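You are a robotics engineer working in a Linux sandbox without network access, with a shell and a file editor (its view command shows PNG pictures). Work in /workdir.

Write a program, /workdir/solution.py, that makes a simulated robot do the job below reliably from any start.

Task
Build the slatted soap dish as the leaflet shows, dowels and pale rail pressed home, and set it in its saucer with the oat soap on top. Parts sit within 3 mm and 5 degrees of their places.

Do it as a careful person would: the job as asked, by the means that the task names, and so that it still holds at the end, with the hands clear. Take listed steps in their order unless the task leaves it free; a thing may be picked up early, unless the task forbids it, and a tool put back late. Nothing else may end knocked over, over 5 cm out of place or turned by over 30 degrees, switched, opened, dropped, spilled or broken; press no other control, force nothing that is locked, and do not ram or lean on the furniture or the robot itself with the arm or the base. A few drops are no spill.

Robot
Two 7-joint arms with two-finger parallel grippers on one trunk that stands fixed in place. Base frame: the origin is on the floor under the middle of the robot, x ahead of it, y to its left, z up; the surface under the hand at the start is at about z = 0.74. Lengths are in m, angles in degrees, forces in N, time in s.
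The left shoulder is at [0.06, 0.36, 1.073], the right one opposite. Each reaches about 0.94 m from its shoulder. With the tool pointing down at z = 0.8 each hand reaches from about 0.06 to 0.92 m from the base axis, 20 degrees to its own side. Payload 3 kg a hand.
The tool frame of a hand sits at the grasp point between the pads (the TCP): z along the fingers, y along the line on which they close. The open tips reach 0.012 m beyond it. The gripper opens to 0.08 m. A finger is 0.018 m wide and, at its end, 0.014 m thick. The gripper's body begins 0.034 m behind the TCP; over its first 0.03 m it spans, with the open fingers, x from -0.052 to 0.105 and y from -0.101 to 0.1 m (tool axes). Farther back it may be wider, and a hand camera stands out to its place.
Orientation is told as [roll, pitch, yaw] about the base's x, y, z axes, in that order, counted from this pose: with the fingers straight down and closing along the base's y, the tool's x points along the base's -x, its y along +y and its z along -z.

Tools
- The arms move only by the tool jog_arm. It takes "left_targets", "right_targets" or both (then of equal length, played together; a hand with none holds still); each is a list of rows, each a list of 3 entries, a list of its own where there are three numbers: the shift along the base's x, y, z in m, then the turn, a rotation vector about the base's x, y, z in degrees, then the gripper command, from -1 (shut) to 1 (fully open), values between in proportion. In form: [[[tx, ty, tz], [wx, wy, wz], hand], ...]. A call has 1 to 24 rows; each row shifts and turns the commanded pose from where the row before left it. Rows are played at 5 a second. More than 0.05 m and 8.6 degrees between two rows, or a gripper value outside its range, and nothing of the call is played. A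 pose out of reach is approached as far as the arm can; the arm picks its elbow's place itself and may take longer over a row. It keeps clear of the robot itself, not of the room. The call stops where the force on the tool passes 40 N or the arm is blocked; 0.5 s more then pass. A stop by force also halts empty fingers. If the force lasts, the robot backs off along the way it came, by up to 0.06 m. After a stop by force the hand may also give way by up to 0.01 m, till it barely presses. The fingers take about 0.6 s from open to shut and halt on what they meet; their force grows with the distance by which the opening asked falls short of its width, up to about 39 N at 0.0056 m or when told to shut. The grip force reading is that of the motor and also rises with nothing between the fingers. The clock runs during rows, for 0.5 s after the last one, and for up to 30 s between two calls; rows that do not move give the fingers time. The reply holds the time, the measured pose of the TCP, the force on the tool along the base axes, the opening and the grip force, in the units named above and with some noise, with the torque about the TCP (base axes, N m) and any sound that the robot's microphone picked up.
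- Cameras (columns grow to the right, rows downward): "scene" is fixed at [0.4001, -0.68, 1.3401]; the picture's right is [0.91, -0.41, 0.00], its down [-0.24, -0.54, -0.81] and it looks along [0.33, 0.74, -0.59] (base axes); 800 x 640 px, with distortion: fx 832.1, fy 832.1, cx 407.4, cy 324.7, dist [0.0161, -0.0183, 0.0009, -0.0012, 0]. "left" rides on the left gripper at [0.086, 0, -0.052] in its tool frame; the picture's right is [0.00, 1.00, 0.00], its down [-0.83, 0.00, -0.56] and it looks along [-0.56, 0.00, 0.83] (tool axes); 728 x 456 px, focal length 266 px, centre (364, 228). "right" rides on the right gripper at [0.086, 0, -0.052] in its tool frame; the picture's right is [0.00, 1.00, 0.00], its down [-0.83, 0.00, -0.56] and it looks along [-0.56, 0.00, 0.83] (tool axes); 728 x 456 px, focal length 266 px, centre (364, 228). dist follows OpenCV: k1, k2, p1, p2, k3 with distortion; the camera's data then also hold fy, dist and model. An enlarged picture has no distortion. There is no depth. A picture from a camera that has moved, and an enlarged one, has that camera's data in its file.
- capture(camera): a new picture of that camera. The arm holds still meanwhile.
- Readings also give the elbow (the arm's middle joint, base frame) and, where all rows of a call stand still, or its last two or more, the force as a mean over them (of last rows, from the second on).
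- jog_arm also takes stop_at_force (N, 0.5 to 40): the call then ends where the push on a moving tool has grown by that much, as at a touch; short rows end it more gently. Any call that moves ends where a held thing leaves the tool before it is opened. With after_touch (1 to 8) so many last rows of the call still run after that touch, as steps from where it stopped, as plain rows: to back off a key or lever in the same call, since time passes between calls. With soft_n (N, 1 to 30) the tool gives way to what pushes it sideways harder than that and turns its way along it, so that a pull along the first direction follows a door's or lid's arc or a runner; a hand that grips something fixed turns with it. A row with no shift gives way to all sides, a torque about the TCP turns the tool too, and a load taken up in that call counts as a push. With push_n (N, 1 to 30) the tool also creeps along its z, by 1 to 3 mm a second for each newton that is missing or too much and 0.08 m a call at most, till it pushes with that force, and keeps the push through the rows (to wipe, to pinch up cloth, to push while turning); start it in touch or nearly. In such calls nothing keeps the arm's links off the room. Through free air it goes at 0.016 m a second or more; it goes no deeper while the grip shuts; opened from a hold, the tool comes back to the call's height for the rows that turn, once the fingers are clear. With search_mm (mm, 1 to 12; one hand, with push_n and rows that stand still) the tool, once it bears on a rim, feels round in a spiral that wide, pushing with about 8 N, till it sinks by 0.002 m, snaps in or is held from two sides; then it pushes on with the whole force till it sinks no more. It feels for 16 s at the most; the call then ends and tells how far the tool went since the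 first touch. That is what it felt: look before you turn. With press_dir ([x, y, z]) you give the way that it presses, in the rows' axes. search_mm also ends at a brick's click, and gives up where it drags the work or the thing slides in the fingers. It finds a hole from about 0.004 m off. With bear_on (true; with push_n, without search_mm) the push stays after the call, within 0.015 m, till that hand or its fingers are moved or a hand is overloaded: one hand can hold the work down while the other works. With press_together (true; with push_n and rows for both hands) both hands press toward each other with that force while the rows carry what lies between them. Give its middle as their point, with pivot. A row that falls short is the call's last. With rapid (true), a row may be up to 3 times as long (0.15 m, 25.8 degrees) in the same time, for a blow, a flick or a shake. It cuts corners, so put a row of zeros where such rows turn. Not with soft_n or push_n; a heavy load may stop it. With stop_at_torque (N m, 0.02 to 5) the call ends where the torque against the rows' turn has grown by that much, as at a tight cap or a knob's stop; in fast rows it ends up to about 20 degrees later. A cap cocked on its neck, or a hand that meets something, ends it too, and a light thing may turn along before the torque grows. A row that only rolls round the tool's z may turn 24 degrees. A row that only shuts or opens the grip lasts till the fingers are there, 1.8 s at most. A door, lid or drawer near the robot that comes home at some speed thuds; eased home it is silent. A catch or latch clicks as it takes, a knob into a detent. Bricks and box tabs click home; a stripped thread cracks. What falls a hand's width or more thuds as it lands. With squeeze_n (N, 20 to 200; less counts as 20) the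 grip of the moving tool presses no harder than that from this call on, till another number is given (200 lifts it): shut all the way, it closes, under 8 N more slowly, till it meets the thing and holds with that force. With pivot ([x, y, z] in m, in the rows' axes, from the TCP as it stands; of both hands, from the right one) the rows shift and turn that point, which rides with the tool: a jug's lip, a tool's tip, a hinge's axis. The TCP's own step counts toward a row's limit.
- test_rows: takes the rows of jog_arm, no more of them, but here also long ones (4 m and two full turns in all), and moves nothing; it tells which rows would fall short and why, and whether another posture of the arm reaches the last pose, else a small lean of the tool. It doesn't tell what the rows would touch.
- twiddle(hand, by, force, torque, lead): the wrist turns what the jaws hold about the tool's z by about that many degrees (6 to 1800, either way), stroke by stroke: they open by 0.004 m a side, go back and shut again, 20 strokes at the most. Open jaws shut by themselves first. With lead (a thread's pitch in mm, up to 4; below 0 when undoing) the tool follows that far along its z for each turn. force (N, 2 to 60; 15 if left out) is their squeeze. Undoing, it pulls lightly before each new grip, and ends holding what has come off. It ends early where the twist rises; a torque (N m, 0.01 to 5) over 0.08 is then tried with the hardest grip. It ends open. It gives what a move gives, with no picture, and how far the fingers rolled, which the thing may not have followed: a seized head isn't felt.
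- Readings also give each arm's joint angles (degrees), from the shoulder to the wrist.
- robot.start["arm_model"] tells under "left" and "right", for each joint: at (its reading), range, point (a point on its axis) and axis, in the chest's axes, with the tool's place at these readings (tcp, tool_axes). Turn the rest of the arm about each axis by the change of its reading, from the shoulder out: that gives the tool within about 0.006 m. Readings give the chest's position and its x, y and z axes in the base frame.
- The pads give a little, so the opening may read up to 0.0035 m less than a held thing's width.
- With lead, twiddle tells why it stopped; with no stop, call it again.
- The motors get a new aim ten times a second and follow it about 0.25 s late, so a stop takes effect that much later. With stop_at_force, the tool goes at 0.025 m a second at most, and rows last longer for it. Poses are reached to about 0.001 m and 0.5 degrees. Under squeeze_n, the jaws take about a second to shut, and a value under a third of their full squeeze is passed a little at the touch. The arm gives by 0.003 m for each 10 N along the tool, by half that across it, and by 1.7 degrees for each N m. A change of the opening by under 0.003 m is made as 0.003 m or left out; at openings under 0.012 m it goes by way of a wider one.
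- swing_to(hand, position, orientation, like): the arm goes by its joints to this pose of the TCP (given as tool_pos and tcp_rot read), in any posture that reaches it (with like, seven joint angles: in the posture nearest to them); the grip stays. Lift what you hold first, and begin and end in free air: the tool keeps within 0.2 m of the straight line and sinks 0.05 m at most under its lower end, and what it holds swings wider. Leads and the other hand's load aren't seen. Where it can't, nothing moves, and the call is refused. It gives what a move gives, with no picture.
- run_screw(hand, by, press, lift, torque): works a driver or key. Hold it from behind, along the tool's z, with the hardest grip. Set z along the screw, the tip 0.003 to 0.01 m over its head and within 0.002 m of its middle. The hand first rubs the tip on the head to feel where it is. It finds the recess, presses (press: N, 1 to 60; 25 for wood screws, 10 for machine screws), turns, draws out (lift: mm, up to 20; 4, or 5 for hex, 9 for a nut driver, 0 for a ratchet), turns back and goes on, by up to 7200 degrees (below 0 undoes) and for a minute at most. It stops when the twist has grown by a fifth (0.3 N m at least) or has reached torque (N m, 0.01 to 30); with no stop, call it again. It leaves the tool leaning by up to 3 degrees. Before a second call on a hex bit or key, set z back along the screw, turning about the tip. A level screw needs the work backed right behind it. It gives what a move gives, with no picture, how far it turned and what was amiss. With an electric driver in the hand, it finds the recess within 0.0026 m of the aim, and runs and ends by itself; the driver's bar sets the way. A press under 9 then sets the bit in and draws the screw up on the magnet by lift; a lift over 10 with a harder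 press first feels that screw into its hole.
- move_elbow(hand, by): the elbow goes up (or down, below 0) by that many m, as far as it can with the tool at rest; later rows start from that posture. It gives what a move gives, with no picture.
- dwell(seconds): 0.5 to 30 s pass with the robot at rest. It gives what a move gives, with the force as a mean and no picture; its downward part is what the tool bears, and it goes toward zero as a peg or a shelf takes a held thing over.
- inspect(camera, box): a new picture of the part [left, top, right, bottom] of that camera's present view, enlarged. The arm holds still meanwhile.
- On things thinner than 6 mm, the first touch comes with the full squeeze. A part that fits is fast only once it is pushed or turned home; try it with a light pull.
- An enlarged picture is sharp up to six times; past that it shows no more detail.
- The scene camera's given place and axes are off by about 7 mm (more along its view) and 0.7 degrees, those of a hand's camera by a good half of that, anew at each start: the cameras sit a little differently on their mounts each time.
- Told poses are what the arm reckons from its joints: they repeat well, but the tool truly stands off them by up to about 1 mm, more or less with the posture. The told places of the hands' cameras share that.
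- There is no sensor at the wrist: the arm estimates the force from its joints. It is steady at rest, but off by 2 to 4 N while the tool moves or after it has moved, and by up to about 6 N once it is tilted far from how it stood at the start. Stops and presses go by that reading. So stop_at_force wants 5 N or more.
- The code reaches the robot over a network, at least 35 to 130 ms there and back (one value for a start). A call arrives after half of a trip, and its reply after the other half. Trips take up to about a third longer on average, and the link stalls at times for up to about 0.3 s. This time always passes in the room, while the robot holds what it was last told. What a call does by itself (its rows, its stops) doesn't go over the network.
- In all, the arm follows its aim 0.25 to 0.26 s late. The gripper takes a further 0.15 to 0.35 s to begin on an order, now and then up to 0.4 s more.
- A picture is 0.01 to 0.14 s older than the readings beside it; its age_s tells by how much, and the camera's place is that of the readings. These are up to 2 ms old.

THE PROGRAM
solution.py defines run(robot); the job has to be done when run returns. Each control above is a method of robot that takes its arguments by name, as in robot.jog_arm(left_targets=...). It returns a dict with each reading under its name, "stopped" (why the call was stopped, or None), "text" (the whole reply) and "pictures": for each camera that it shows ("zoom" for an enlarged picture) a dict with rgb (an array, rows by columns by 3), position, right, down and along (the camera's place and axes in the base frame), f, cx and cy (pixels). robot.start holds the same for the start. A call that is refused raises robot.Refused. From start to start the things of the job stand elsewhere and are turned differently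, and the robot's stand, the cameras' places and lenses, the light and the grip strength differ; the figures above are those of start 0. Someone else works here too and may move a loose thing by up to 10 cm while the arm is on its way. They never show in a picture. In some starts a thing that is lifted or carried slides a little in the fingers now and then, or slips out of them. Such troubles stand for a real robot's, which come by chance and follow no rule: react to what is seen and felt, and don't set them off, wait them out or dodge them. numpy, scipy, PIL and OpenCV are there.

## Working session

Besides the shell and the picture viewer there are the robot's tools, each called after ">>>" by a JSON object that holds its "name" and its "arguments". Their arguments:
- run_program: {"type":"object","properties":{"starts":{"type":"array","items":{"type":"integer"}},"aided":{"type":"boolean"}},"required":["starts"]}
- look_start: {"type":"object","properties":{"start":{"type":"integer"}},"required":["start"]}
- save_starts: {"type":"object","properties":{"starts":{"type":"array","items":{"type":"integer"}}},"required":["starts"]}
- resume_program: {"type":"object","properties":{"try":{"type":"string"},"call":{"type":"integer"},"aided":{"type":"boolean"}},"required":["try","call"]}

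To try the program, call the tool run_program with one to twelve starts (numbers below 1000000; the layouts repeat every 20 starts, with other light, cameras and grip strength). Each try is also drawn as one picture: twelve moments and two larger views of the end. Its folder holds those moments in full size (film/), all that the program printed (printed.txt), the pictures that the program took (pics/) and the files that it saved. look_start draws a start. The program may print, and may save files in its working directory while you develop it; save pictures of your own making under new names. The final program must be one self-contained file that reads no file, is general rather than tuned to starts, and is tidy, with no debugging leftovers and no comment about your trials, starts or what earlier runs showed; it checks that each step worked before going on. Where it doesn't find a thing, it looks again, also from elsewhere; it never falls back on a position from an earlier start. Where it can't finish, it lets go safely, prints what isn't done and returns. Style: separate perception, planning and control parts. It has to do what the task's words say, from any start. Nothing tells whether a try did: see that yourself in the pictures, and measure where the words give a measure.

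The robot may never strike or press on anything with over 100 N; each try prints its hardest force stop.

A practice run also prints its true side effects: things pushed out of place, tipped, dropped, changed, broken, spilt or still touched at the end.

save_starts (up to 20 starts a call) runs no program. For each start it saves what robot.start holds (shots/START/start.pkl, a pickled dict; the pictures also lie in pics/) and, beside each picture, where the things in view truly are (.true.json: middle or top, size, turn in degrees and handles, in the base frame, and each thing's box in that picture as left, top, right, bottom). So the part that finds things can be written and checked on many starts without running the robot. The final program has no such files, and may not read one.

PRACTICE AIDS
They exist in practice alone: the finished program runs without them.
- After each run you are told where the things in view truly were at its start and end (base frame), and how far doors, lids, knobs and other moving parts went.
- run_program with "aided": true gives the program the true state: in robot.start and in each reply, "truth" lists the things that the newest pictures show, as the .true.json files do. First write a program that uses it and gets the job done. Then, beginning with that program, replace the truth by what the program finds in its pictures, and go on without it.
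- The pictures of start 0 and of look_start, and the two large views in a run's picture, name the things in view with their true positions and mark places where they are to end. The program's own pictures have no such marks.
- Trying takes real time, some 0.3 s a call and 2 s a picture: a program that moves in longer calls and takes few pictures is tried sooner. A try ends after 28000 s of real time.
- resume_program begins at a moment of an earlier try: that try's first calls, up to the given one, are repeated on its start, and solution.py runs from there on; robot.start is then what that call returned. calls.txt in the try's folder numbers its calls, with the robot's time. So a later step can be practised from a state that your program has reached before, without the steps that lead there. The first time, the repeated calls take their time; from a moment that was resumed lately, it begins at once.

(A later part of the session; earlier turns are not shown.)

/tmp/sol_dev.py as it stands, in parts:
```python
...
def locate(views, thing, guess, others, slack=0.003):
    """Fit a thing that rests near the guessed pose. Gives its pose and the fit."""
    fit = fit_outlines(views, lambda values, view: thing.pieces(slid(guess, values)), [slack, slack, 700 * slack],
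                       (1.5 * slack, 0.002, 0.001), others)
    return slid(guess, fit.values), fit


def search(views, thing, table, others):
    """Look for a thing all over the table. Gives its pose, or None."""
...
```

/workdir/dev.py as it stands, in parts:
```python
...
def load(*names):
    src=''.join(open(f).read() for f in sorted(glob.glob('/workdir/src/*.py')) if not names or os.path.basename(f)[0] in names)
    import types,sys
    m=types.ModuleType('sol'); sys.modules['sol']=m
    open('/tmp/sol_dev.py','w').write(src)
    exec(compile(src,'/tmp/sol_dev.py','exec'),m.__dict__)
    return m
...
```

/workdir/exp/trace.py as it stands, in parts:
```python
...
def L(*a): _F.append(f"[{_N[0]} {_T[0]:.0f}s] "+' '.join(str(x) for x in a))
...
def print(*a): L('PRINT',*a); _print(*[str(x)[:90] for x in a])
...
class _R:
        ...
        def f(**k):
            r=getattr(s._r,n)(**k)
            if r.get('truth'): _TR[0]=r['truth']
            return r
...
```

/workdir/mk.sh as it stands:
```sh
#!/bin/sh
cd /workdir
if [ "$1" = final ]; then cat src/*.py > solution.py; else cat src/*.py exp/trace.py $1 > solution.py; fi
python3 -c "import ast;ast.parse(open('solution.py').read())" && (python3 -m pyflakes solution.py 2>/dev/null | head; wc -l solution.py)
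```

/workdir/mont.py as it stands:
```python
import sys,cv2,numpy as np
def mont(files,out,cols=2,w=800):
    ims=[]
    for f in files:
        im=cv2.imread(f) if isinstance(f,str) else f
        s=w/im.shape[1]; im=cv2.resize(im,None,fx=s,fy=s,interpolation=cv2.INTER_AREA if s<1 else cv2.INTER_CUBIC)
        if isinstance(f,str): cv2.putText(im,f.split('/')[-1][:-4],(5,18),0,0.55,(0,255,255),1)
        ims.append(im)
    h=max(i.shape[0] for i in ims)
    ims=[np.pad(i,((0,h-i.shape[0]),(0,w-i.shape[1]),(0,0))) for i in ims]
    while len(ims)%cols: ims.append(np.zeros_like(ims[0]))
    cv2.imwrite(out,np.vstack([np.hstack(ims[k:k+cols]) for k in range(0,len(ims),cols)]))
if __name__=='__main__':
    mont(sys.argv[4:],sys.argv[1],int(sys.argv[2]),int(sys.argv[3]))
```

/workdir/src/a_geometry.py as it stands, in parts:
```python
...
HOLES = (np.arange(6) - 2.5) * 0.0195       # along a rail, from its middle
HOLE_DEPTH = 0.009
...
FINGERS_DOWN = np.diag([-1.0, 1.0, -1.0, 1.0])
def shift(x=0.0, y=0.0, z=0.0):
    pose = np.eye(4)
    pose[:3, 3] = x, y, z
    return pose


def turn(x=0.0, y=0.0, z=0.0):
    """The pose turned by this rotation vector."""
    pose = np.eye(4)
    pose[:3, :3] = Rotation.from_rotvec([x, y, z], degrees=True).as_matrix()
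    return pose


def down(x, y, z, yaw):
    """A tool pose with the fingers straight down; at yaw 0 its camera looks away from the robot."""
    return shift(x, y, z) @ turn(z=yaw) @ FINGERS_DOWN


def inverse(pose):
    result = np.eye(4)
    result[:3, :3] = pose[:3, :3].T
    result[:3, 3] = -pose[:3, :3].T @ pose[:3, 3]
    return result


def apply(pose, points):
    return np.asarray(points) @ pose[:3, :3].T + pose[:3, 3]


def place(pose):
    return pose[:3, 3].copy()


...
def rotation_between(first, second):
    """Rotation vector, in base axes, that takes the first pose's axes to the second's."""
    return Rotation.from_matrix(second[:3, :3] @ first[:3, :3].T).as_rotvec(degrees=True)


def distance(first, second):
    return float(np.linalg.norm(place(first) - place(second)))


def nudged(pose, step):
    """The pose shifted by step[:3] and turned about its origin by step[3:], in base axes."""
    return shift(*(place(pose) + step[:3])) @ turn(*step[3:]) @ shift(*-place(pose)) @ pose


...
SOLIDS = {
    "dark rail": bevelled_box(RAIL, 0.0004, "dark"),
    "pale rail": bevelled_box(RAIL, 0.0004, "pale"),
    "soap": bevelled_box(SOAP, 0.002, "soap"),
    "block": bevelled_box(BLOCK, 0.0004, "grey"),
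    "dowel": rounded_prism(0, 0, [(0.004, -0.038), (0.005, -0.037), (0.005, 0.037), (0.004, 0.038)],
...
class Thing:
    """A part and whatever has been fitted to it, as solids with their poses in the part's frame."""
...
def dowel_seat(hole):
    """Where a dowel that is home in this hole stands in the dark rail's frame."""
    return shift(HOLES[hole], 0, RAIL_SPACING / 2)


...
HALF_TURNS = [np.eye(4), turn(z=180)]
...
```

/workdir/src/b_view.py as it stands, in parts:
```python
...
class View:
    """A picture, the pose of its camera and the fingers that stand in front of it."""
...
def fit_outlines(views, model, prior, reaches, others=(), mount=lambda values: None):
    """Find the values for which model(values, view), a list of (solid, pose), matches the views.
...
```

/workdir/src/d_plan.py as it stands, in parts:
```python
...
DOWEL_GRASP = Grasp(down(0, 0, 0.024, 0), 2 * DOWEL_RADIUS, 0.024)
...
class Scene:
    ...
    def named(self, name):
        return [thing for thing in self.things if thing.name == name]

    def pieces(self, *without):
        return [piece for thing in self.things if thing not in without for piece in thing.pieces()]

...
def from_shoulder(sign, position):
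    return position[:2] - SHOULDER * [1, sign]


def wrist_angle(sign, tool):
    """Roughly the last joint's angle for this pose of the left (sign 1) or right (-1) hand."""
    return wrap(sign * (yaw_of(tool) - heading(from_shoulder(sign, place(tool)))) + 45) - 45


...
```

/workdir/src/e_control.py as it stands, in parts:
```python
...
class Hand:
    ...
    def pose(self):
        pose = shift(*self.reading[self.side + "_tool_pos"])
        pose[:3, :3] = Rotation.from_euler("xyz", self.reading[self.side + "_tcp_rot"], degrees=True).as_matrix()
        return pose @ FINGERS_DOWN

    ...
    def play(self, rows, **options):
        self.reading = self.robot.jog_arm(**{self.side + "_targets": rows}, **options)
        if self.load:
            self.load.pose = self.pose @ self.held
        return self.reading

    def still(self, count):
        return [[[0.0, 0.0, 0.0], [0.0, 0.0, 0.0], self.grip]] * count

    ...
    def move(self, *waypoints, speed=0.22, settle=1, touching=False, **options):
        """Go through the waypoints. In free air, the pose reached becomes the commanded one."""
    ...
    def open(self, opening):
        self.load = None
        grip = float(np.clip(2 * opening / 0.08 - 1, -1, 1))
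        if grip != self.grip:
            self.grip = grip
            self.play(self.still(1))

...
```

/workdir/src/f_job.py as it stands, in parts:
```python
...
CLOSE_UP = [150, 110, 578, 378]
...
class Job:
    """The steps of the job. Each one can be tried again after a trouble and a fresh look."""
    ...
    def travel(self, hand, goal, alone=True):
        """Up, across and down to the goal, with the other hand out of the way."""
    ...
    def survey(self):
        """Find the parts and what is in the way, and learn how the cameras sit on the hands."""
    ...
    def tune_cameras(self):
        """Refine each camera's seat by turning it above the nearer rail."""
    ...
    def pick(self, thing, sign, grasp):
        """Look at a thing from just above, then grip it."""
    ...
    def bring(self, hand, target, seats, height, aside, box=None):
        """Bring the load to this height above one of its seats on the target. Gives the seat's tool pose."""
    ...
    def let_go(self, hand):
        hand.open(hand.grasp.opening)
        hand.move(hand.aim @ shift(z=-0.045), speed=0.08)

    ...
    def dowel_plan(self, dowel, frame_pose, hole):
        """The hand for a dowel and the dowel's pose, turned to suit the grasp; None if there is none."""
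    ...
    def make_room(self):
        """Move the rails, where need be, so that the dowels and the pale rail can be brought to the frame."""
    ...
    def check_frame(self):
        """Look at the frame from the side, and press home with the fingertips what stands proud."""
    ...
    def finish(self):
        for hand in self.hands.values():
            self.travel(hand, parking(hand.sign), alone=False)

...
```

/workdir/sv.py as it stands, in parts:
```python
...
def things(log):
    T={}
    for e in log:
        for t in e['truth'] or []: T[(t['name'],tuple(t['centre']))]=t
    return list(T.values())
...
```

```bash
cd /workdir && cat > rv.py <<'E'
import pickle,sys,numpy as np,cv2,dev
from mont import mont
S=dev.load()
def views(run):
    return pickle.load(open(f'/workdir/runs/{run}/views.pkl','rb'))
def V(d):
    return S.View(d['pic'],*d['args'])
def tr(d,*names):
    for t in d['truth'] or []:
        if any(n in t['name'] for n in names): print('   ',t['name'],t.get('middle'),{k:v for k,v in t.items() if k not in('name','middle','boxes','box','size')})
def show(run,idx,out='v/a.png',cols=2,w=700):
    vs=views(run); mont([np.asarray(vs[i]['pic']['rgb'])[:,:,::-1].copy() for i in idx],out,cols,w)
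E
python3 - <<'E'
from rv import *
vs=views('015_start8')
print(vs[14]['truth'][0] if vs[14]['truth'] else None)
for i in (13,14,15,16,17,18,19,20): 
    print(i); tr(vs[i],'dark')
show('015_start8',[14,15,17,18])
E
sed -n '/\[4[0-9] /,/\[62 /p' runs/015_start8/trace.txt | cut -c1-300 | head -12
```

```text
{'name': 'drip saucer', 'centre': [0.572, 0.009, 0.746], 'size': [0.148, 0.126, 0.013], 'yaw': -81.0, 'tilt': 0, 'foot_top_z': [0.74, 0.753]}
13
    dark rail None {'centre': [0.428, -0.285, 0.747], 'yaw': 126.0, 'tilt': 0, 'foot_top_z': [0.74, 0.755]}
14
    dark rail None {'centre': [0.428, -0.285, 0.747], 'yaw': 126.0, 'tilt': 0, 'foot_top_z': [0.74, 0.755]}
15
    dark rail None {'centre': [0.461, -0.06, 0.767], 'yaw': 126.0, 'tilt': 0, 'foot_top_z': [0.759, 0.775]}
16
    dark rail None {'centre': [0.46, -0.061, 0.747], 'yaw': 126.0, 'tilt': 0, 'foot_top_z': [0.74, 0.755]}
17
    dark rail None {'centre': [0.46, -0.061, 0.747], 'yaw': 126.0, 'tilt': 0, 'foot_top_z': [0.74, 0.755]}
18
    dark rail None {'centre': [0.46, -0.061, 0.747], 'yaw': 126.0, 'tilt': 0, 'foot_top_z': [0.74, 0.755]}
19
    dark rail None {'centre': [0.454, -0.051, 0.747], 'yaw': 127.0, 'tilt': 0, 'foot_top_z': [0.74, 0.755]}
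20
    dark rail None {'centre': [0.454, -0.051, 0.747], 'yaw': 127.0, 'tilt': 0, 'foot_top_z': [0.74, 0.755]}
[43 103s]   locate dark rail v 14 [ 0.428  -0.2846  0.7475] -54.4 d [0.5 0.  0.1] q 0.99 seen 1.0
[46 108s]   take left dark rail [ 0.4283 -0.2843  0.7553] yaw -54 op 0.0248 34.1
[50 113s]   in hand dark rail v 15 [-0.3  0.5  7.4] d [-0.2  0.9 -0.4 -0.   0.2  0.1] q 1.0 seen 0.71
[57 122s]   press 2.7:-0(0.1,-0.1) 1.3:-0(0.2,-0.0) -0.1:2(-0.5,0.2) 0.1:4(0.8,0.1) -0.2:6(-0.0,0.4) 0.2:4(-0.0,-0.2)
[63 130s]   locate dowel v 16 [0.5016 0.2011 0.783 ] -45.1 d [ 0.5 -0.  -0.1] q 0.99 seen 0.67
[66 135s]   take left dowel [0.5024 0.2011 0.8072] yaw -45 op 0.0101 34.3
[70 140s]   in hand dowel v 17 [-0.1  0.8 24.8] d [-0.6  1.2  0.6  0.2 -0.2 -0. ] q 1.0 seen 0.47
[70 140s]   locate dark rail v 17 [ 0.4596 -0.06    0.7477] -54.4 d [-0.4  0.2  0. ] q 1.0 seen 0.49
[72 142s]   in hand dowel v 18 [ 0.3  0.3 24.8] d [ 0.4 -0.5  0.1  0.1  0.3  0. ] q 0.96 seen 0.48
[72 142s]   locate dark rail v 18 [ 0.4595 -0.0597  0.7477] -54.5 d [-0.1  0.3 -0.1] q 1.0 seen 0.48
[85 157s]   press 8.2:-1(-0.4,0.4) 8.1:3(0.2,-0.1) 8.1:7(0.5,-0.5) 8.1:11(0.4,-0.5) 8.1:14(0.4,-0.3) 8.2:17(0.5,-0.7) 8.1:21(1.0,-0.6) 8.1:23(0.6,-0.5) 8.1:28(0.6,-0.7) 8.1:31(0.4,-0.6) 8.1:34(0.5,-0.7) 8.0:-0(-0.8,0.5)
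[86 159s] PRINT fit dowel 1: the dowel did not go into its hole
```

View /workdir/v/a.png

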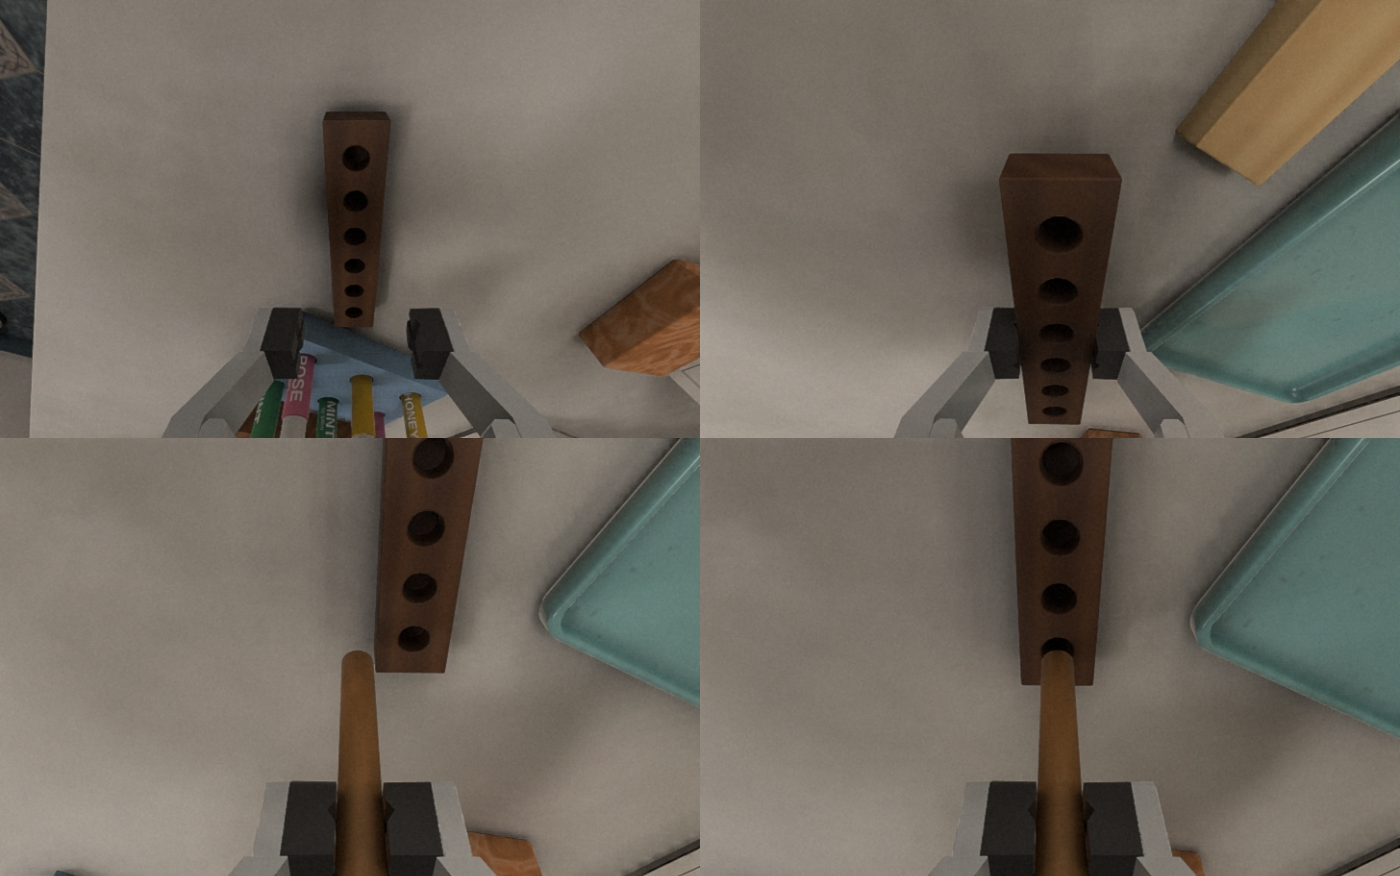

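```bash
cd /workdir && python3 - <<'E'
from rv import *
vs=views('015_start10')
for i in (30,31,32,36,37,38,40,41,42): 
    print(i); tr(vs[i],'dark')
for i in (31,37,38): print(i,S.place(vs[i]['args'][0])); tr(vs[i],'slat')
for i in (41,42): print(i,S.place(vs[i]['args'][0])); tr(vs[i],'pale')
show('015_start10',[31,37,38,41,42,43])
E
grep calibrate runs/015_start10/trace.txt
```

```text
30
    dark rail None {'centre': [0.507, -0.016, 0.747], 'yaw': 36.0, 'tilt': 0, 'foot_top_z': [0.74, 0.755]}
31
    dark rail None {'centre': [0.507, -0.016, 0.747], 'yaw': 36.0, 'tilt': 0, 'foot_top_z': [0.74, 0.755]}
32
    dark rail None {'centre': [0.506, -0.018, 0.747], 'yaw': 35.0, 'tilt': 0, 'foot_top_z': [0.74, 0.755]}
36
    dark rail None {'centre': [0.506, -0.018, 0.747], 'yaw': 35.0, 'tilt': 0, 'foot_top_z': [0.74, 0.755]}
37
    dark rail None {'centre': [0.506, -0.018, 0.747], 'yaw': 35.0, 'tilt': 0, 'foot_top_z': [0.74, 0.755]}
38
    dark rail None {'centre': [0.505, -0.017, 0.747], 'yaw': 35.0, 'tilt': 0, 'foot_top_z': [0.74, 0.755]}
40
    dark rail None {'centre': [0.505, -0.017, 0.747], 'yaw': 35.0, 'tilt': 0, 'foot_top_z': [0.74, 0.755]}
41
    dark rail None {'centre': [0.505, -0.017, 0.747], 'yaw': 35.0, 'tilt': 0, 'foot_top_z': [0.74, 0.755]}
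42
    dark rail None {'centre': [0.505, -0.017, 0.747], 'yaw': 35.0, 'tilt': 0, 'foot_top_z': [0.74, 0.755]}
31 [0.5464 0.0123 0.8205]
    slat dowel None {'centre': [0.515, -0.011, 0.784], 'yaw': 92.0, 'tilt': 0, 'foot_top_z': [0.746, 0.822]}
    slat dowel None {'centre': [0.467, -0.045, 0.784], 'yaw': 73.0, 'tilt': 0, 'foot_top_z': [0.746, 0.822]}
    slat dowel None {'centre': [0.53, 0.0, 0.784], 'yaw': 92.0, 'tilt': 1, 'foot_top_z': [0.746, 0.822]}
    slat dowel None {'centre': [0.483, -0.034, 0.784], 'yaw': 79.0, 'tilt': 0, 'foot_top_z': [0.746, 0.822]}
    slat dowel None {'centre': [0.547, 0.012, 0.797], 'yaw': 60.0, 'tilt': 0, 'foot_top_z': [0.759, 0.835]}
    slat dowel None {'centre': [0.499, -0.022, 0.784], 'yaw': 47.0, 'tilt': 0, 'foot_top_z': [0.746, 0.822]}
37 [0.5438 0.0089 0.8205]
    slat dowel None {'centre': [0.514, -0.013, 0.784], 'yaw': 92.0, 'tilt': 0, 'foot_top_z': [0.746, 0.822]}
    slat dowel None {'centre': [0.466, -0.046, 0.784], 'yaw': 73.0, 'tilt': 0, 'foot_top_z': [0.746, 0.822]}
    slat dowel None {'centre': [0.529, -0.002, 0.784], 'yaw': 91.0, 'tilt': 1, 'foot_top_z': [0.746, 0.822]}
    slat dowel None {'centre': [0.482, -0.035, 0.784], 'yaw': 79.0, 'tilt': 0, 'foot_top_z': [0.746, 0.822]}
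    slat dowel None {'centre': [0.545, 0.009, 0.797], 'yaw': 53.0, 'tilt': 3, 'foot_top_z': [0.759, 0.835]}
    slat dowel None {'centre': [0.498, -0.024, 0.784], 'yaw': 46.0, 'tilt': 0, 'foot_top_z': [0.746, 0.822]}
38 [ 0.506  -0.0179  0.8971]
    slat dowel None {'centre': [0.513, -0.012, 0.784], 'yaw': 91.0, 'tilt': 0, 'foot_top_z': [0.746, 0.822]}
    slat dowel None {'centre': [0.465, -0.045, 0.784], 'yaw': 72.0, 'tilt': 0, 'foot_top_z': [0.746, 0.822]}
    slat dowel None {'centre': [0.528, -0.001, 0.784], 'yaw': 91.0, 'tilt': 1, 'foot_top_z': [0.746, 0.822]}
    slat dowel None {'centre': [0.481, -0.034, 0.784], 'yaw': 78.0, 'tilt': 0, 'foot_top_z': [0.746, 0.822]}
    slat dowel None {'centre': [0.544, 0.01, 0.784], 'yaw': 47.0, 'tilt': 2, 'foot_top_z': [0.746, 0.822]}
    slat dowel None {'centre': [0.497, -0.023, 0.784], 'yaw': 46.0, 'tilt': 0, 'foot_top_z': [0.746, 0.822]}
41 [ 0.5044 -0.0165  0.8414]
    pale rail None {'centre': [0.504, -0.016, 0.833], 'yaw': 35.0, 'tilt': 0, 'foot_top_z': [0.825, 0.841]}
42 [ 0.5059 -0.018   0.8971]
    pale rail None {'centre': [0.505, -0.018, 0.826], 'yaw': 34.0, 'tilt': 4, 'foot_top_z': [0.813, 0.838]}
[23 43s]   calibrate [-1.81 -1.13  2.12  0.17  0.41 -0.17] [0.99 0.99 0.96 0.87 0.78]
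[23 43s]   calibrate [-4.69 -2.11 -2.66 -0.11  0.22  0.22] [0.99 0.97 1.   0.83 0.75]
[30 67s]   calibrate [-4.65 -1.55 -1.58 -0.07  0.21  0.21] [1.]
[40 92s]   calibrate [-2.05 -0.8   2.19  0.21  0.45 -0.15] [0.99]
```

View /workdir/v/a.png

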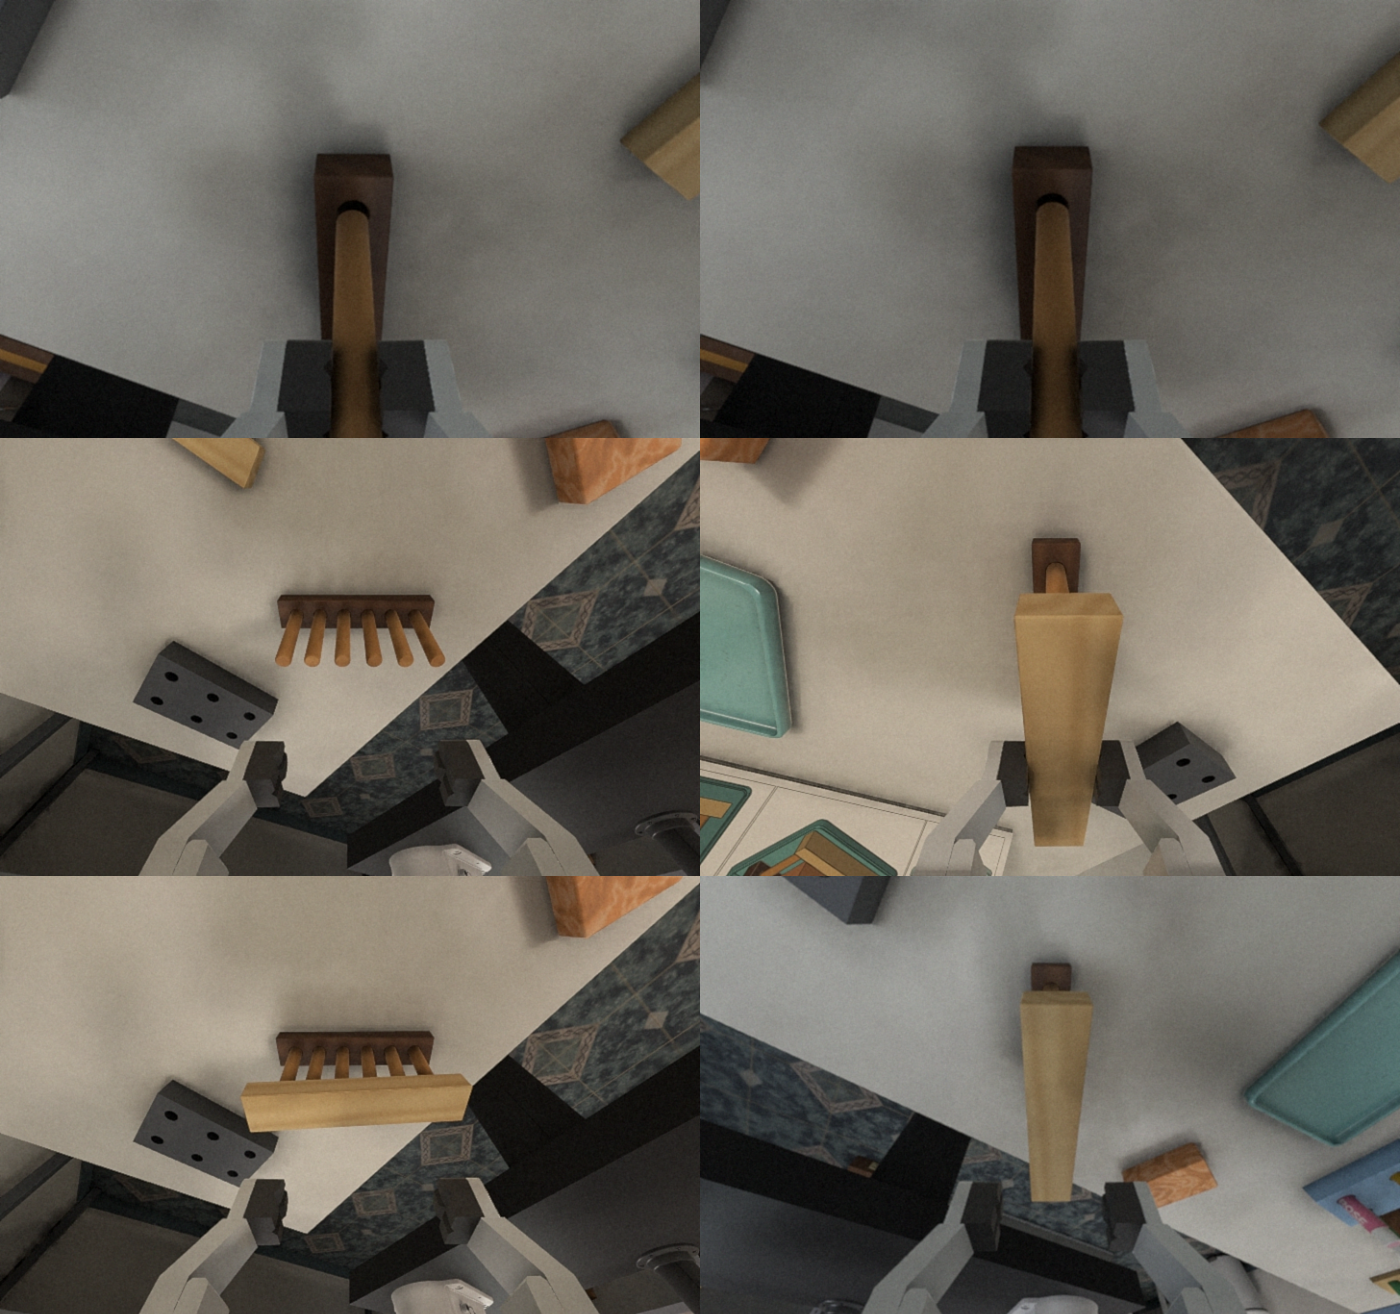

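```bash
cd /workdir && cat > held.py <<'E'
from rv import *
import glob
# true position of held things in the tool frame, from the truth
for run in sorted(glob.glob(f'/workdir/runs/{int(sys.argv[1]):03d}_start*'),key=lambda d:int(d.split('start')[1])):
    out=[]
    for i,d in enumerate(views(run.split('/')[-1])):
        tool,op=d['args'][:2]
        for t in d['truth'] or []:
            c=S.apply(S.inverse(tool),t['centre'])*1000
            w={'slat dowel':.010,'pale rail':.0245,'oat soap':.05,'dark rail':.0245}.get(t['name'])
            if w and abs(op-w)<0.0015 and abs(c[1])<4 and abs(c[0])<(8 if w==.01 else 50) and -10<c[2]<45:
                out.append(f"{i}{t['name'][:2]}({c[0]:.1f},{c[2]:.1f}){'T%d'%t['tilt'] if t['tilt'] else ''}")
    print(run.split('/')[-1],' '.join(out))
E
python3 held.py 15
cat > lean.py <<'E'
from rv import *
import glob,re
def leans(d):
    v=V(d); t=[t for t in d['truth'] if t['name']=='dark rail'][0]
    fr=S.Thing('dark rail',S.shift(*t['centre'][:2],0.7475)@S.turn(z=t['yaw']))
    fr.pose,fit=S.locate([v],fr,fr.pose,[(S.SOLIDS['dowel'],fr.pose@S.dowel_seat(h)) for h in range(6)])
    def model(x,_):
        return [(S.SOLIDS['dowel'],fr.pose@S.shift(S.HOLES[h]+x[3*h+2],0,0)@S.turn(x=x[3*h],y=x[3*h+1])@S.shift(z=S.RAIL_SPACING/2)) for h in range(6)]
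    fit=S.fit_outlines([v],model,[1.5,1.5,0.0005]*6,(0.004,0.002,0.001),fr.pieces()[:1])
    x=fit.values.reshape(6,3)
    top=np.c_[x[:,2]*1000+np.radians(x[:,1])*74,-np.radians(x[:,0])*74]
    return x,top,fit
if __name__=='__main__':
  for run in sorted(glob.glob(f'/workdir/runs/{int(sys.argv[1]):03d}_start*'),key=lambda d:int(d.split('start')[1])):
    T=open(run+'/trace.txt').read()
    m=re.search(r'locate dark rail v (\d+) .*\n.*seating',T)
    if not m: continue
    x,top,fit=leans(views(run.split('/')[-1])[int(m.group(1))])
    print(run.split('/')[-1],'along',top[:,0].round(1),'across',top[:,1].round(1),'foot',(x[:,2]*1000).round(1),fit.support.round(1))
E
python3 lean.py 14; python3 lean.py 15
```

```text
015_start1 15pa(24.8,7.6) 17sl(-0.2,24.4) 18sl(0.0,23.7) 20sl(0.6,23.5) 21sl(-0.5,23.5) 26sl(0.3,24.1) 27sl(-0.1,23.7) 32sl(0.4,23.7) 33sl(0.2,23.3)T1 38sl(0.4,23.4)T1 39sl(-0.2,23.8)T1 44sl(0.6,24.0) 45sl(-0.1,23.6)T1
015_start2 
015_start3 
015_start4 15sl(0.9,23.9) 16sl(0.4,23.7) 18sl(0.7,23.7) 19sl(0.0,23.7) 21sl(0.3,24.1) 22sl(0.3,24.1) 24sl(0.3,23.8) 25sl(0.5,23.1) 27sl(0.1,23.6) 28sl(0.7,23.2) 30sl(-0.4,24.1)T1 31sl(-0.7,23.4)T1 39pa(-0.8,7.8) 40pa(-1.2,7.7) 43pa(-0.4,6.6)T45 48oa(-1.3,10.9) 49oa(-1.6,10.8)
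015_start5 15sl(0.6,22.3) 16sl(0.8,22.7) 18sl(1.0,23.6) 19sl(0.5,23.5)
015_start6 15sl(-1.6,23.7) 16sl(-1.2,24.1) 18sl(-1.6,24.1) 19sl(-1.4,24.3) 21sl(-0.5,24.9) 22sl(-1.1,25.0) 24sl(-0.7,24.2) 25sl(-0.4,24.0) 27sl(-1.1,25.2) 28sl(-0.6,24.7) 30sl(-0.3,24.6) 31sl(-1.0,24.9) 34pa(-0.7,7.5) 35pa(-0.2,7.9) 38pa(0.8,7.3)T46 43oa(0.2,11.7) 44oa(0.4,11.7)
015_start7 15sl(-0.8,24.5) 16sl(-1.0,24.7) 18sl(-0.7,24.0) 19sl(-0.3,23.6) 21sl(-1.5,24.0) 22sl(-0.8,23.6)
015_start8 15da(-0.9,7.5) 17sl(-0.7,24.1) 18sl(-0.5,24.2) 23sl(-1.5,23.6)T1 24sl(-1.7,23.9) 26sl(-1.5,24.0) 27sl(-1.2,24.1)T1 29sl(-0.6,23.6)T1 30sl(-1.2,23.7) 32sl(-0.9,24.3) 33sl(-0.9,23.9) 35sl(-1.8,23.7) 36sl(-1.6,24.3) 38sl(0.2,24.3) 39sl(0.1,24.7) 42pa(-0.9,7.4)T1 43pa(-0.9,8.2) 46pa(0.8,7.3)T45 51oa(1.0,11.4) 52oa(1.5,11.6)
015_start9 15sl(0.8,23.9) 16sl(0.4,24.1) 18sl(0.2,23.9) 19sl(0.4,24.7)T1
015_start10 15sl(-0.0,23.4) 16sl(-0.1,23.9) 18sl(1.0,23.4) 19sl(1.2,24.2) 21sl(0.8,23.9) 22sl(0.6,24.1) 24sl(-0.6,24.1) 25sl(-0.3,23.5) 27sl(0.2,23.7) 28sl(0.2,23.6) 30sl(0.5,23.6) 31sl(0.3,23.5) 36sl(1.7,23.3)T3 37sl(1.2,23.5)T3 40pa(-0.2,8.1) 41pa(0.0,8.4) 53pa(0.9,2.4)T45
014_start0 along [ 0.1  0.6  0.   0.  -0.1 -1.3] across [1.3 0.8 0.8 0.8 0.8 0.7] foot [-0.3 -0.3  0.   0.3  0.6  0.5] [1. 1. 1. 1. 1. 1.]
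015_start4 along [ 0.8  0.5  0.5  1.9 -0.1  0.1] across [-0.4  0.3  0.1 -0.1 -0.2 -0.3] foot [-0.4 -0.2 -0.2 -0.1  0.1  0.3] [1. 1. 1. 1. 1. 1.]
015_start6 along [ 0.1 -0.  -0.2 -0.2 -0.6 -0.1] across [0.7 0.4 0.6 0.3 0.3 0.5] foot [-0.2 -0.2 -0.   0.1  0.2  0.3] [1. 1. 1. 1. 1. 1.]
015_start8 along [-0.2 -0.2 -1.1 -0.7 -0.6 -0.6] across [ 0.   0.2 -0.4  0.6 -0.2 -0.2] foot [-0.7 -0.5 -0.   0.2  0.4  0.5] [1. 1. 1. 1. 1. 1.]
015_start10 along [ 0.3  0.1 -0.   0.1 -0.9 -2.8] across [-0.4 -0.4 -0.6 -0.6 -0.6 -0.6] foot [-0.4 -0.4 -0.1 -0.   0.1  0.3] [1. 1. 1. 1. 1. 1.]
```

```bash
cd /workdir && ls exp && cat > exp/e6.py <<'E'

def _run(robot):
    job=Job(robot)
    for sign,pos,yaw in ((1,(0.5,0.0),-45),(-1,(0.6,-0.1),30)):
        h=job.hands[sign]
        goal=down(*pos,0.95,yaw)
        job.travel(h,goal)
        def e(ref=None):
            ref=goal if ref is None else ref
            return '(%.1f,%.1f,%.1f|%.1f,%.1f)'%(*((place(h.pose)-place(ref))*1000),*rotation_between(ref,h.pose)[:2])
        L('arrive',e())
        o=[]
        for k in range(3): h.play(h.still(1)); o.append(e())
        L('still',*o)
        ref=h.pose; o=[]
        for k in range(8):
            h.play([[[0,0,-0.001],[0,0,0],h.grip]]); o.append(e(ref))
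        L('1mm strides',*o)
        ref=h.pose; o=[]
        for k in range(4):
            h.play([[[0,0,-0.001],[0,0,0],h.grip]]*2+h.still(2)); o.append(e(ref))
        L('2x1mm+still',*o)
        for ax in (0,1):
          for d in (0.0003,-0.0003,0.001,-0.001):
            ref=h.pose; o=[]
            for k in range(4):
                v=[0,0,0]; v[ax]=d
                h.play([[v,[0,0,0],h.grip]]); o.append(e(ref))
            L('axis',ax,d,*o)
        for k in range(3):
            ref=h.pose; h.play([[[0,0,0.005],[0,0,0],h.grip]]*2); a=e(ref); h.play([[[0,0,-0.005],[0,0,0],h.grip]]*2); L('updown',a,e(ref))
        ref=h.pose; o=[]
        for k in range(3):
            h.play(h.still(2),push_n=3); o.append(e(ref))
        L('push_n',*o)
E
./mk.sh exp/e6.py
```

```text
base.py
dbg.py
e1.py
e2.py
e3.py
e4.py
e5.py
e6.py
trace.py
1347 solution.py
```

>>> {"name": "run_program", "arguments": {"starts": [0], "aided": true}}

```text
start 0: the program ran to its end; ended at 119 s after 121 calls; force stops 0; side effects: none; picture: runs/016_start0/film.png
truly, at the start (base frame, m): drip saucer middle [0.709, -0.082, 0.746], turned -97.0 degrees; dark rail middle [0.507, -0.008, 0.747], turned 131.0 degrees; oat soap middle [0.706, -0.255, 0.753], turned 127.0 degrees; slat dowel middle [0.605, 0.112, 0.783], turned 103.0 degrees; slat dowel middle [0.613, 0.073, 0.783], turned 103.0 degrees; slat dowel middle [0.644, 0.121, 0.783], turned 103.0 degrees; slat dowel middle [0.652, 0.082, 0.783], turned 103.0 degrees; slat dowel middle [0.683, 0.13, 0.783], turned 103.0 degrees; slat dowel middle [0.692, 0.091, 0.783], turned 103.0 degrees; pale rail middle [0.571, -0.235, 0.747], turned 12.0 degrees; dowel block middle [0.648, 0.102, 0.752], turned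 -77.0 degrees; rose lip balm middle [0.555, -0.482, 0.776], turned -125.0 degrees; honey lip balm middle [0.605, -0.482, 0.776], turned -25.0 degrees; mint lip balm middle [0.555, -0.528, 0.776], turned -75.0 degrees; honey lip balm middle [0.655, -0.482, 0.776], turned -100.0 degrees; mint lip balm middle [0.605, -0.528, 0.776], turned -150.0 degrees
truly, at the end (base frame, m): drip saucer middle [0.709, -0.082, 0.746], turned -97.0 degrees; dark rail middle [0.507, -0.008, 0.747], turned 131.0 degrees; oat soap middle [0.706, -0.255, 0.753], turned 127.0 degrees; slat dowel middle [0.605, 0.112, 0.783], turned 103.0 degrees; slat dowel middle [0.613, 0.073, 0.783], turned 103.0 degrees; slat dowel middle [0.644, 0.121, 0.783], turned 103.0 degrees; slat dowel middle [0.652, 0.082, 0.783], turned 103.0 degrees; slat dowel middle [0.683, 0.13, 0.783], turned 103.0 degrees; slat dowel middle [0.692, 0.091, 0.783], turned 103.0 degrees; pale rail middle [0.571, -0.235, 0.747], turned 12.0 degrees; dowel block middle [0.648, 0.102, 0.752], turned -77.0 degrees; leaflet middle [0.9, -0.118, 0.873], turned -88.0 degrees
```

```bash
cd /workdir && cut -c1-330 runs/016_start0/trace.txt
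```

```text
[5 9s] arrive (-0.2,-0.3,-0.2|-0.1,0.2)
[8 12s] still (-0.2,-0.3,0.0|-0.1,0.2) (-0.2,-0.3,0.0|-0.1,0.2) (-0.2,-0.3,0.0|-0.1,0.2)
[16 18s] 1mm strides (0.0,0.1,-1.3|0.0,0.0) (-0.2,0.2,-2.2|0.0,0.0) (-0.2,0.0,-3.3|0.0,0.0) (-0.3,0.1,-4.2|0.0,0.0) (-0.1,0.1,-5.3|0.0,0.0) (0.1,0.1,-6.3|0.0,0.0) (-0.1,0.3,-7.5|0.0,0.0) (-0.2,0.3,-7.5|0.0,0.0)
[20 24s] 2x1mm+still (0.4,-0.2,-2.4|0.0,0.0) (0.3,-0.2,-5.0|0.0,0.0) (0.5,-0.2,-5.8|0.0,0.0) (0.3,-0.3,-8.2|0.0,0.0)
[24 27s] axis 0 0.0003 (0.0,0.0,0.1|0.0,0.0) (0.0,0.0,0.1|0.0,0.0) (1.5,0.6,-0.1|0.0,0.0) (1.4,0.5,0.0|0.0,0.0)
[28 30s] axis 0 -0.0003 (0.0,0.0,0.0|0.0,0.0) (0.0,0.0,0.0|0.0,0.0) (-1.5,-0.6,0.0|0.0,0.0) (-1.4,-0.5,-0.1|0.0,0.0)
[32 33s] axis 0 0.001 (1.2,0.6,0.0|0.0,0.0) (2.3,0.2,0.0|0.0,0.0) (3.3,0.0,0.0|0.0,0.0) (3.6,0.9,-0.1|0.0,0.0)
[36 37s] axis 0 -0.001 (-0.4,-1.3,0.0|0.0,0.0) (-1.2,-0.5,-0.2|0.0,0.0) (-2.2,-0.1,0.0|0.0,0.0) (-3.5,-0.5,0.2|0.0,0.0)
[40 40s] axis 1 0.0003 (0.1,0.0,-0.1|0.0,0.0) (0.1,0.0,-0.1|0.0,0.0) (0.4,0.7,-0.2|0.0,0.0) (0.4,0.7,-0.2|0.0,0.0)
[44 43s] axis 1 -0.0003 (0.0,0.0,0.0|0.0,0.0) (0.0,0.0,0.0|0.0,0.0) (-0.5,-0.9,0.0|0.0,0.0) (-0.4,-0.8,0.0|0.0,0.0)
[48 46s] axis 1 0.001 (0.3,0.8,0.0|0.0,0.0) (0.0,2.2,0.2|-0.1,-0.1) (0.3,3.3,0.1|0.0,0.0) (-0.2,4.5,0.3|-0.1,-0.1)
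[52 50s] axis 1 -0.001 (-0.4,-1.7,-0.3|0.1,0.1) (0.2,-2.9,-0.5|0.1,0.1) (0.2,-2.9,-0.3|0.1,0.1) (0.6,-4.1,-0.3|0.1,0.1)
[54 52s] updown (0.0,-0.2,9.9|0.0,0.0) (-0.5,-0.4,-0.4|0.0,0.0)
[56 54s] updown (0.0,0.0,10.5|0.0,0.0) (0.3,-0.3,0.2|0.0,0.0)
[58 56s] updown (-0.3,0.4,10.1|0.0,0.0) (-0.2,0.2,0.2|0.0,0.0)
[61 59s] push_n (0.2,0.2,-1.0|0.0,0.0) (0.2,0.2,-0.9|0.0,0.0) (0.1,-0.2,-2.2|0.0,0.0)
[65 70s] arrive (-0.2,0.3,0.3|0.2,0.1)
[68 72s] still (-0.3,0.3,0.4|0.2,0.1) (-0.3,0.3,0.4|0.2,0.1) (-0.3,0.3,0.4|0.2,0.1)
[76 78s] 1mm strides (0.0,0.2,-1.1|0.0,0.0) (0.2,-0.1,-2.1|0.0,0.0) (0.1,-0.1,-3.2|0.0,0.0) (-0.1,0.1,-4.3|0.0,0.0) (0.0,0.2,-5.1|0.0,0.0) (-0.1,0.0,-6.4|0.0,0.0) (0.1,0.1,-7.5|0.0,0.0) (0.0,0.0,-8.4|0.0,0.0)
[80 84s] 2x1mm+still (0.0,0.1,-2.2|0.0,0.0) (0.2,0.0,-4.3|0.0,0.0) (0.2,0.2,-6.4|0.0,0.0) (0.4,0.2,-8.1|0.0,0.0)
[84 87s] axis 0 0.0003 (0.0,0.0,0.1|0.0,0.0) (0.0,0.0,0.1|0.0,0.0) (0.5,-0.5,-0.2|0.0,0.0) (0.4,-0.4,-0.2|0.0,0.0)
[88 91s] axis 0 -0.0003 (0.1,0.0,0.0|0.0,0.0) (0.1,0.0,0.0|0.0,0.0) (-0.7,0.3,0.0|-0.0,-0.0) (-0.6,0.3,0.1|0.0,0.0)
[92 94s] axis 0 0.001 (1.1,-0.5,-0.1|0.0,0.0) (1.8,-0.7,0.0|0.0,0.0) (3.2,-0.1,-0.1|-0.0,-0.0) (3.2,-0.1,-0.1|0.0,0.0)
[96 97s] axis 0 -0.001 (0.0,0.0,0.0|0.0,0.0) (-0.9,0.3,0.2|0.0,-0.1) (-2.4,-0.3,0.3|0.0,-0.1) (-3.2,0.2,0.3|-0.0,-0.0)
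[100 100s] axis 1 0.0003 (0.1,0.0,0.0|0.0,0.0) (0.1,0.0,0.0|0.0,0.0) (0.1,0.0,0.0|0.0,0.0) (-0.3,1.4,0.0|0.0,0.0)
[104 104s] axis 1 -0.0003 (0.0,-0.1,-0.1|0.0,0.0) (0.5,-1.7,-0.1|0.0,0.0) (0.5,-1.5,-0.1|0.0,0.0) (0.5,-1.5,-0.1|0.0,0.0)
[108 107s] axis 1 0.001 (0.0,0.0,0.0|0.0,0.0) (-0.7,1.5,0.2|-0.0,-0.0) (-0.1,2.4,0.0|-0.0,-0.0) (-0.5,3.7,0.1|0.0,0.0)
[112 110s] axis 1 -0.001 (0.3,-1.5,-0.1|0.0,0.0) (-0.2,-2.2,-0.1|-0.0,-0.0) (-0.1,-2.2,0.0|0.0,0.0) (0.5,-3.4,-0.2|0.0,0.0)
[114 112s] updown (-0.3,-0.4,10.4|0.0,-0.1) (-0.1,-0.3,0.5|0.0,0.0)
[116 114s] updown (-0.3,-0.1,9.8|0.0,0.0) (-0.1,0.1,-0.2|0.0,0.0)
[118 116s] updown (-0.3,0.1,10.0|0.0,-0.1) (0.0,0.2,-0.5|0.0,0.0)
[121 119s] push_n (0.0,0.0,0.2|0.0,0.0) (0.0,0.0,0.2|0.0,0.0) (0.0,0.0,0.2|0.0,0.0)
[121 119s] cpu 0.23706068200000002
```

```bash
cd /workdir && cat > exp/e7.py <<'E'

def align(h,goal,tol=0.0003,n=6):
    o=[]
    for k in range(n):
        err=place(goal)-place(h.pose); o.append('(%.1f,%.1f)'%tuple(err[:2]*1000))
        if np.linalg.norm(err[:2])<tol: break
        h.move(nudged(h.aim,[*(0.7*err[:2]),0,*rotation_between(h.pose,goal)]),speed=0.02,settle=0,touching=True)
    L('align',*o)
def push(h,goal,force,until=None,stride=0.002):
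    out=from_shoulder(h.sign,place(goal)); out=np.append(out/np.linalg.norm(out),0)
    un=h.lift; p=0; o=[]; snapped=False
    for _ in range(40):
        err=place(h.pose)-place(goal)
        if p>=force-1 or (until is not None and err[2]<until): break
        depth=float(np.clip((force-p)*0.0004,0.0008,stride))
        h.move(nudged(h.aim,[0,0,-depth,0,0,0]),speed=0.02,settle=0,touching=True)
        p=h.lift-un; err=place(h.pose)-place(goal)
        sn='snap' in h.reading['text']
        o.append('%.1f:%.0f(%.1f,%.1f)'%(err[2]*1000,p,err@out*1000,np.cross(out,err)[2]*1000)+'S'*sn)
        if sn and not snapped: snapped=True; force=min(force,p+5)
    L('push',*o); return snapped
def unload(h):
    h.move(shift(z=h.pose[2,3]-h.aim[2,3])@h.aim,speed=0.02,touching=True)
def _run(robot):
    job=Job(robot); job.survey(); job.tune_cameras(); job.make_room()
    job.frame.pose = min((job.frame.pose @ half for half in HALF_TURNS),key=lambda pose: abs(wrist_angle(1, pose @ FINGERS_DOWN) + 25))
    for hole in (5,4,3,2,1,0):
        dowels = sorted(job.scene.named("dowel"), key=lambda dowel: distance(dowel.pose, job.frame.pose))
        sign, dowels[0].pose = job.dowel_plan(dowels[0], job.frame.pose, hole)
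        h = job.pick(dowels[0], sign, DOWEL_GRASP)
        tool = job.bring(h, job.frame, [dowel_seat(hole)], HOLE_DEPTH, 0.02, CLOSE_UP)
        ax=job.frame.pose[:3,0]
        def tilted(a): return tool@shift(z=0.057)@turn(y=a)@shift(z=-0.057)
        goal=tilted({3:2.0,2:-2.0,1:1.5,0:1.5}.get(hole,0))
        L('hole',hole,'top shift along',(place(goal)-place(tool))@ax*1000)
        h.move(shift(z=0.012)@goal,speed=0.03,settle=1); align(h,shift(z=0.012)@goal)
        push(h,goal,36,until=0.0055 if hole<2 else None)
        if hole==4:
            h.move(shift(*(0.003*ax))@h.aim,speed=0.01,settle=3,touching=True); L('side',h.reading[h.side+'_ft_force'],(place(h.pose)-place(goal))@ax*1000)
        if hole==3:
            h.move(tool@inverse(goal)@h.aim,speed=0.01,settle=3,touching=True); L('back',h.reading[h.side+'_ft_force'],(place(h.pose)-place(tool))@ax*1000)
        unload(h)
        job.scene.things.remove(h.load); job.frame.fitted[hole] = (SOLIDS["dowel"], dowel_seat(hole))
        if hole==0:
            h.open(0.02); h.move(shift(z=0.005)@tool,speed=0.02,settle=2); h.grip=-1.0; h.play(h.still(1)); push(h,tool,36); unload(h)
        job.let_go(h)
        if hole==1:
            h.grip=-1.0; h.play(h.still(1)); top=shift(z=0.014+0.012)@tool
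            h.move(shift(z=0.012)@top,speed=0.03); align(h,shift(z=0.012)@top); push(h,top,36); h.move(shift(z=0.03)@top)
        if hole in (3,1): job.check_frame()
    job.check_frame(); job.finish()
E
./mk.sh exp/e7.py
```

```text
1363 solution.py
```

>>> {"name": "run_program", "arguments": {"starts": [6], "aided": true}}

```text
start 6: the program ran to its end; ended at 267 s after 181 calls; force stops 0; side effects: dish dowel is still touched; picture: runs/017_start6/film.png
truly, at the start (base frame, m): drip saucer middle [0.447, -0.187, 0.746], turned -100.0 degrees; dark rail middle [0.434, 0.216, 0.747], turned 58.0 degrees; oat soap middle [0.654, -0.067, 0.753], turned -66.0 degrees; slat dowel middle [0.585, 0.198, 0.783], turned 72.0 degrees; slat dowel middle [0.573, 0.159, 0.783], turned 72.0 degrees; slat dowel middle [0.623, 0.186, 0.783], turned 72.0 degrees; slat dowel middle [0.611, 0.147, 0.783], turned 72.0 degrees; slat dowel middle [0.661, 0.173, 0.783], turned 72.0 degrees; slat dowel middle [0.649, 0.135, 0.783], turned 72.0 degrees; pale rail middle [0.496, 0.052, 0.747], turned -148.0 degrees; rose lip balm middle [0.505, -0.332, 0.776], turned -125.0 degrees; dowel block middle [0.617, 0.166, 0.752], turned -108.0 degrees; honey lip balm middle [0.555, -0.332, 0.776], turned -25.0 degrees; honey lip balm middle [0.605, -0.332, 0.776], turned -100.0 degrees; mint lip balm middle [0.505, -0.378, 0.776], turned -75.0 degrees; mint lip balm middle [0.555, -0.378, 0.776], turned -150.0 degrees
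truly, at the end (base frame, m): drip saucer middle [0.447, -0.187, 0.746], turned -100.0 degrees; dark rail middle [0.418, 0.219, 0.747], turned 70.0 degrees; oat soap middle [0.654, -0.067, 0.753], turned -66.0 degrees; slat dowel middle [0.408, 0.191, 0.784], turned 112.0 degrees; slat dowel middle [0.401, 0.173, 0.784], turned 111.0 degrees; slat dowel middle [0.422, 0.229, 0.784], turned 112.0 degrees; slat dowel middle [0.415, 0.209, 0.784], turned 112.0 degrees; slat dowel middle [0.661, 0.173, 0.783], turned 73.0 degrees; slat dowel middle [0.445, 0.239, 0.79], turned 69.0 degrees; pale rail middle [0.496, 0.052, 0.747], turned -148.0 degrees; dowel block middle [0.617, 0.166, 0.752], turned -107.0 degrees; mint lip balm middle [0.505, -0.378, 0.776], turned -75.0 degrees; rose lip balm middle [0.505, -0.332, 0.776], turned -125.0 degrees; mint lip balm middle [0.555, -0.378, 0.776], turned -150.0 degrees; display stand middle [0.575, -0.54, 0.766], turned -90.0 degrees; honey lip balm middle [0.555, -0.332, 0.776], turned -25.0 degrees
      ~~~~^^^^^^^^^^^
  File "solution.py", line 1343, in _run
    tool = job.bring(h, job.frame, [dowel_seat(hole)], HOLE_DEPTH, 0.02, CLOSE_UP)
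  File "solution.py", line 1041, in bring
    self.sight(target, view)
    ~~~~~~~~~~^^^^^^^^^^^^^^
  File "solution.py", line 947, in sight
    raise Trouble(f"the {thing.name} is not where it was")
<run_path>.Trouble: the dark rail is not where it was
```

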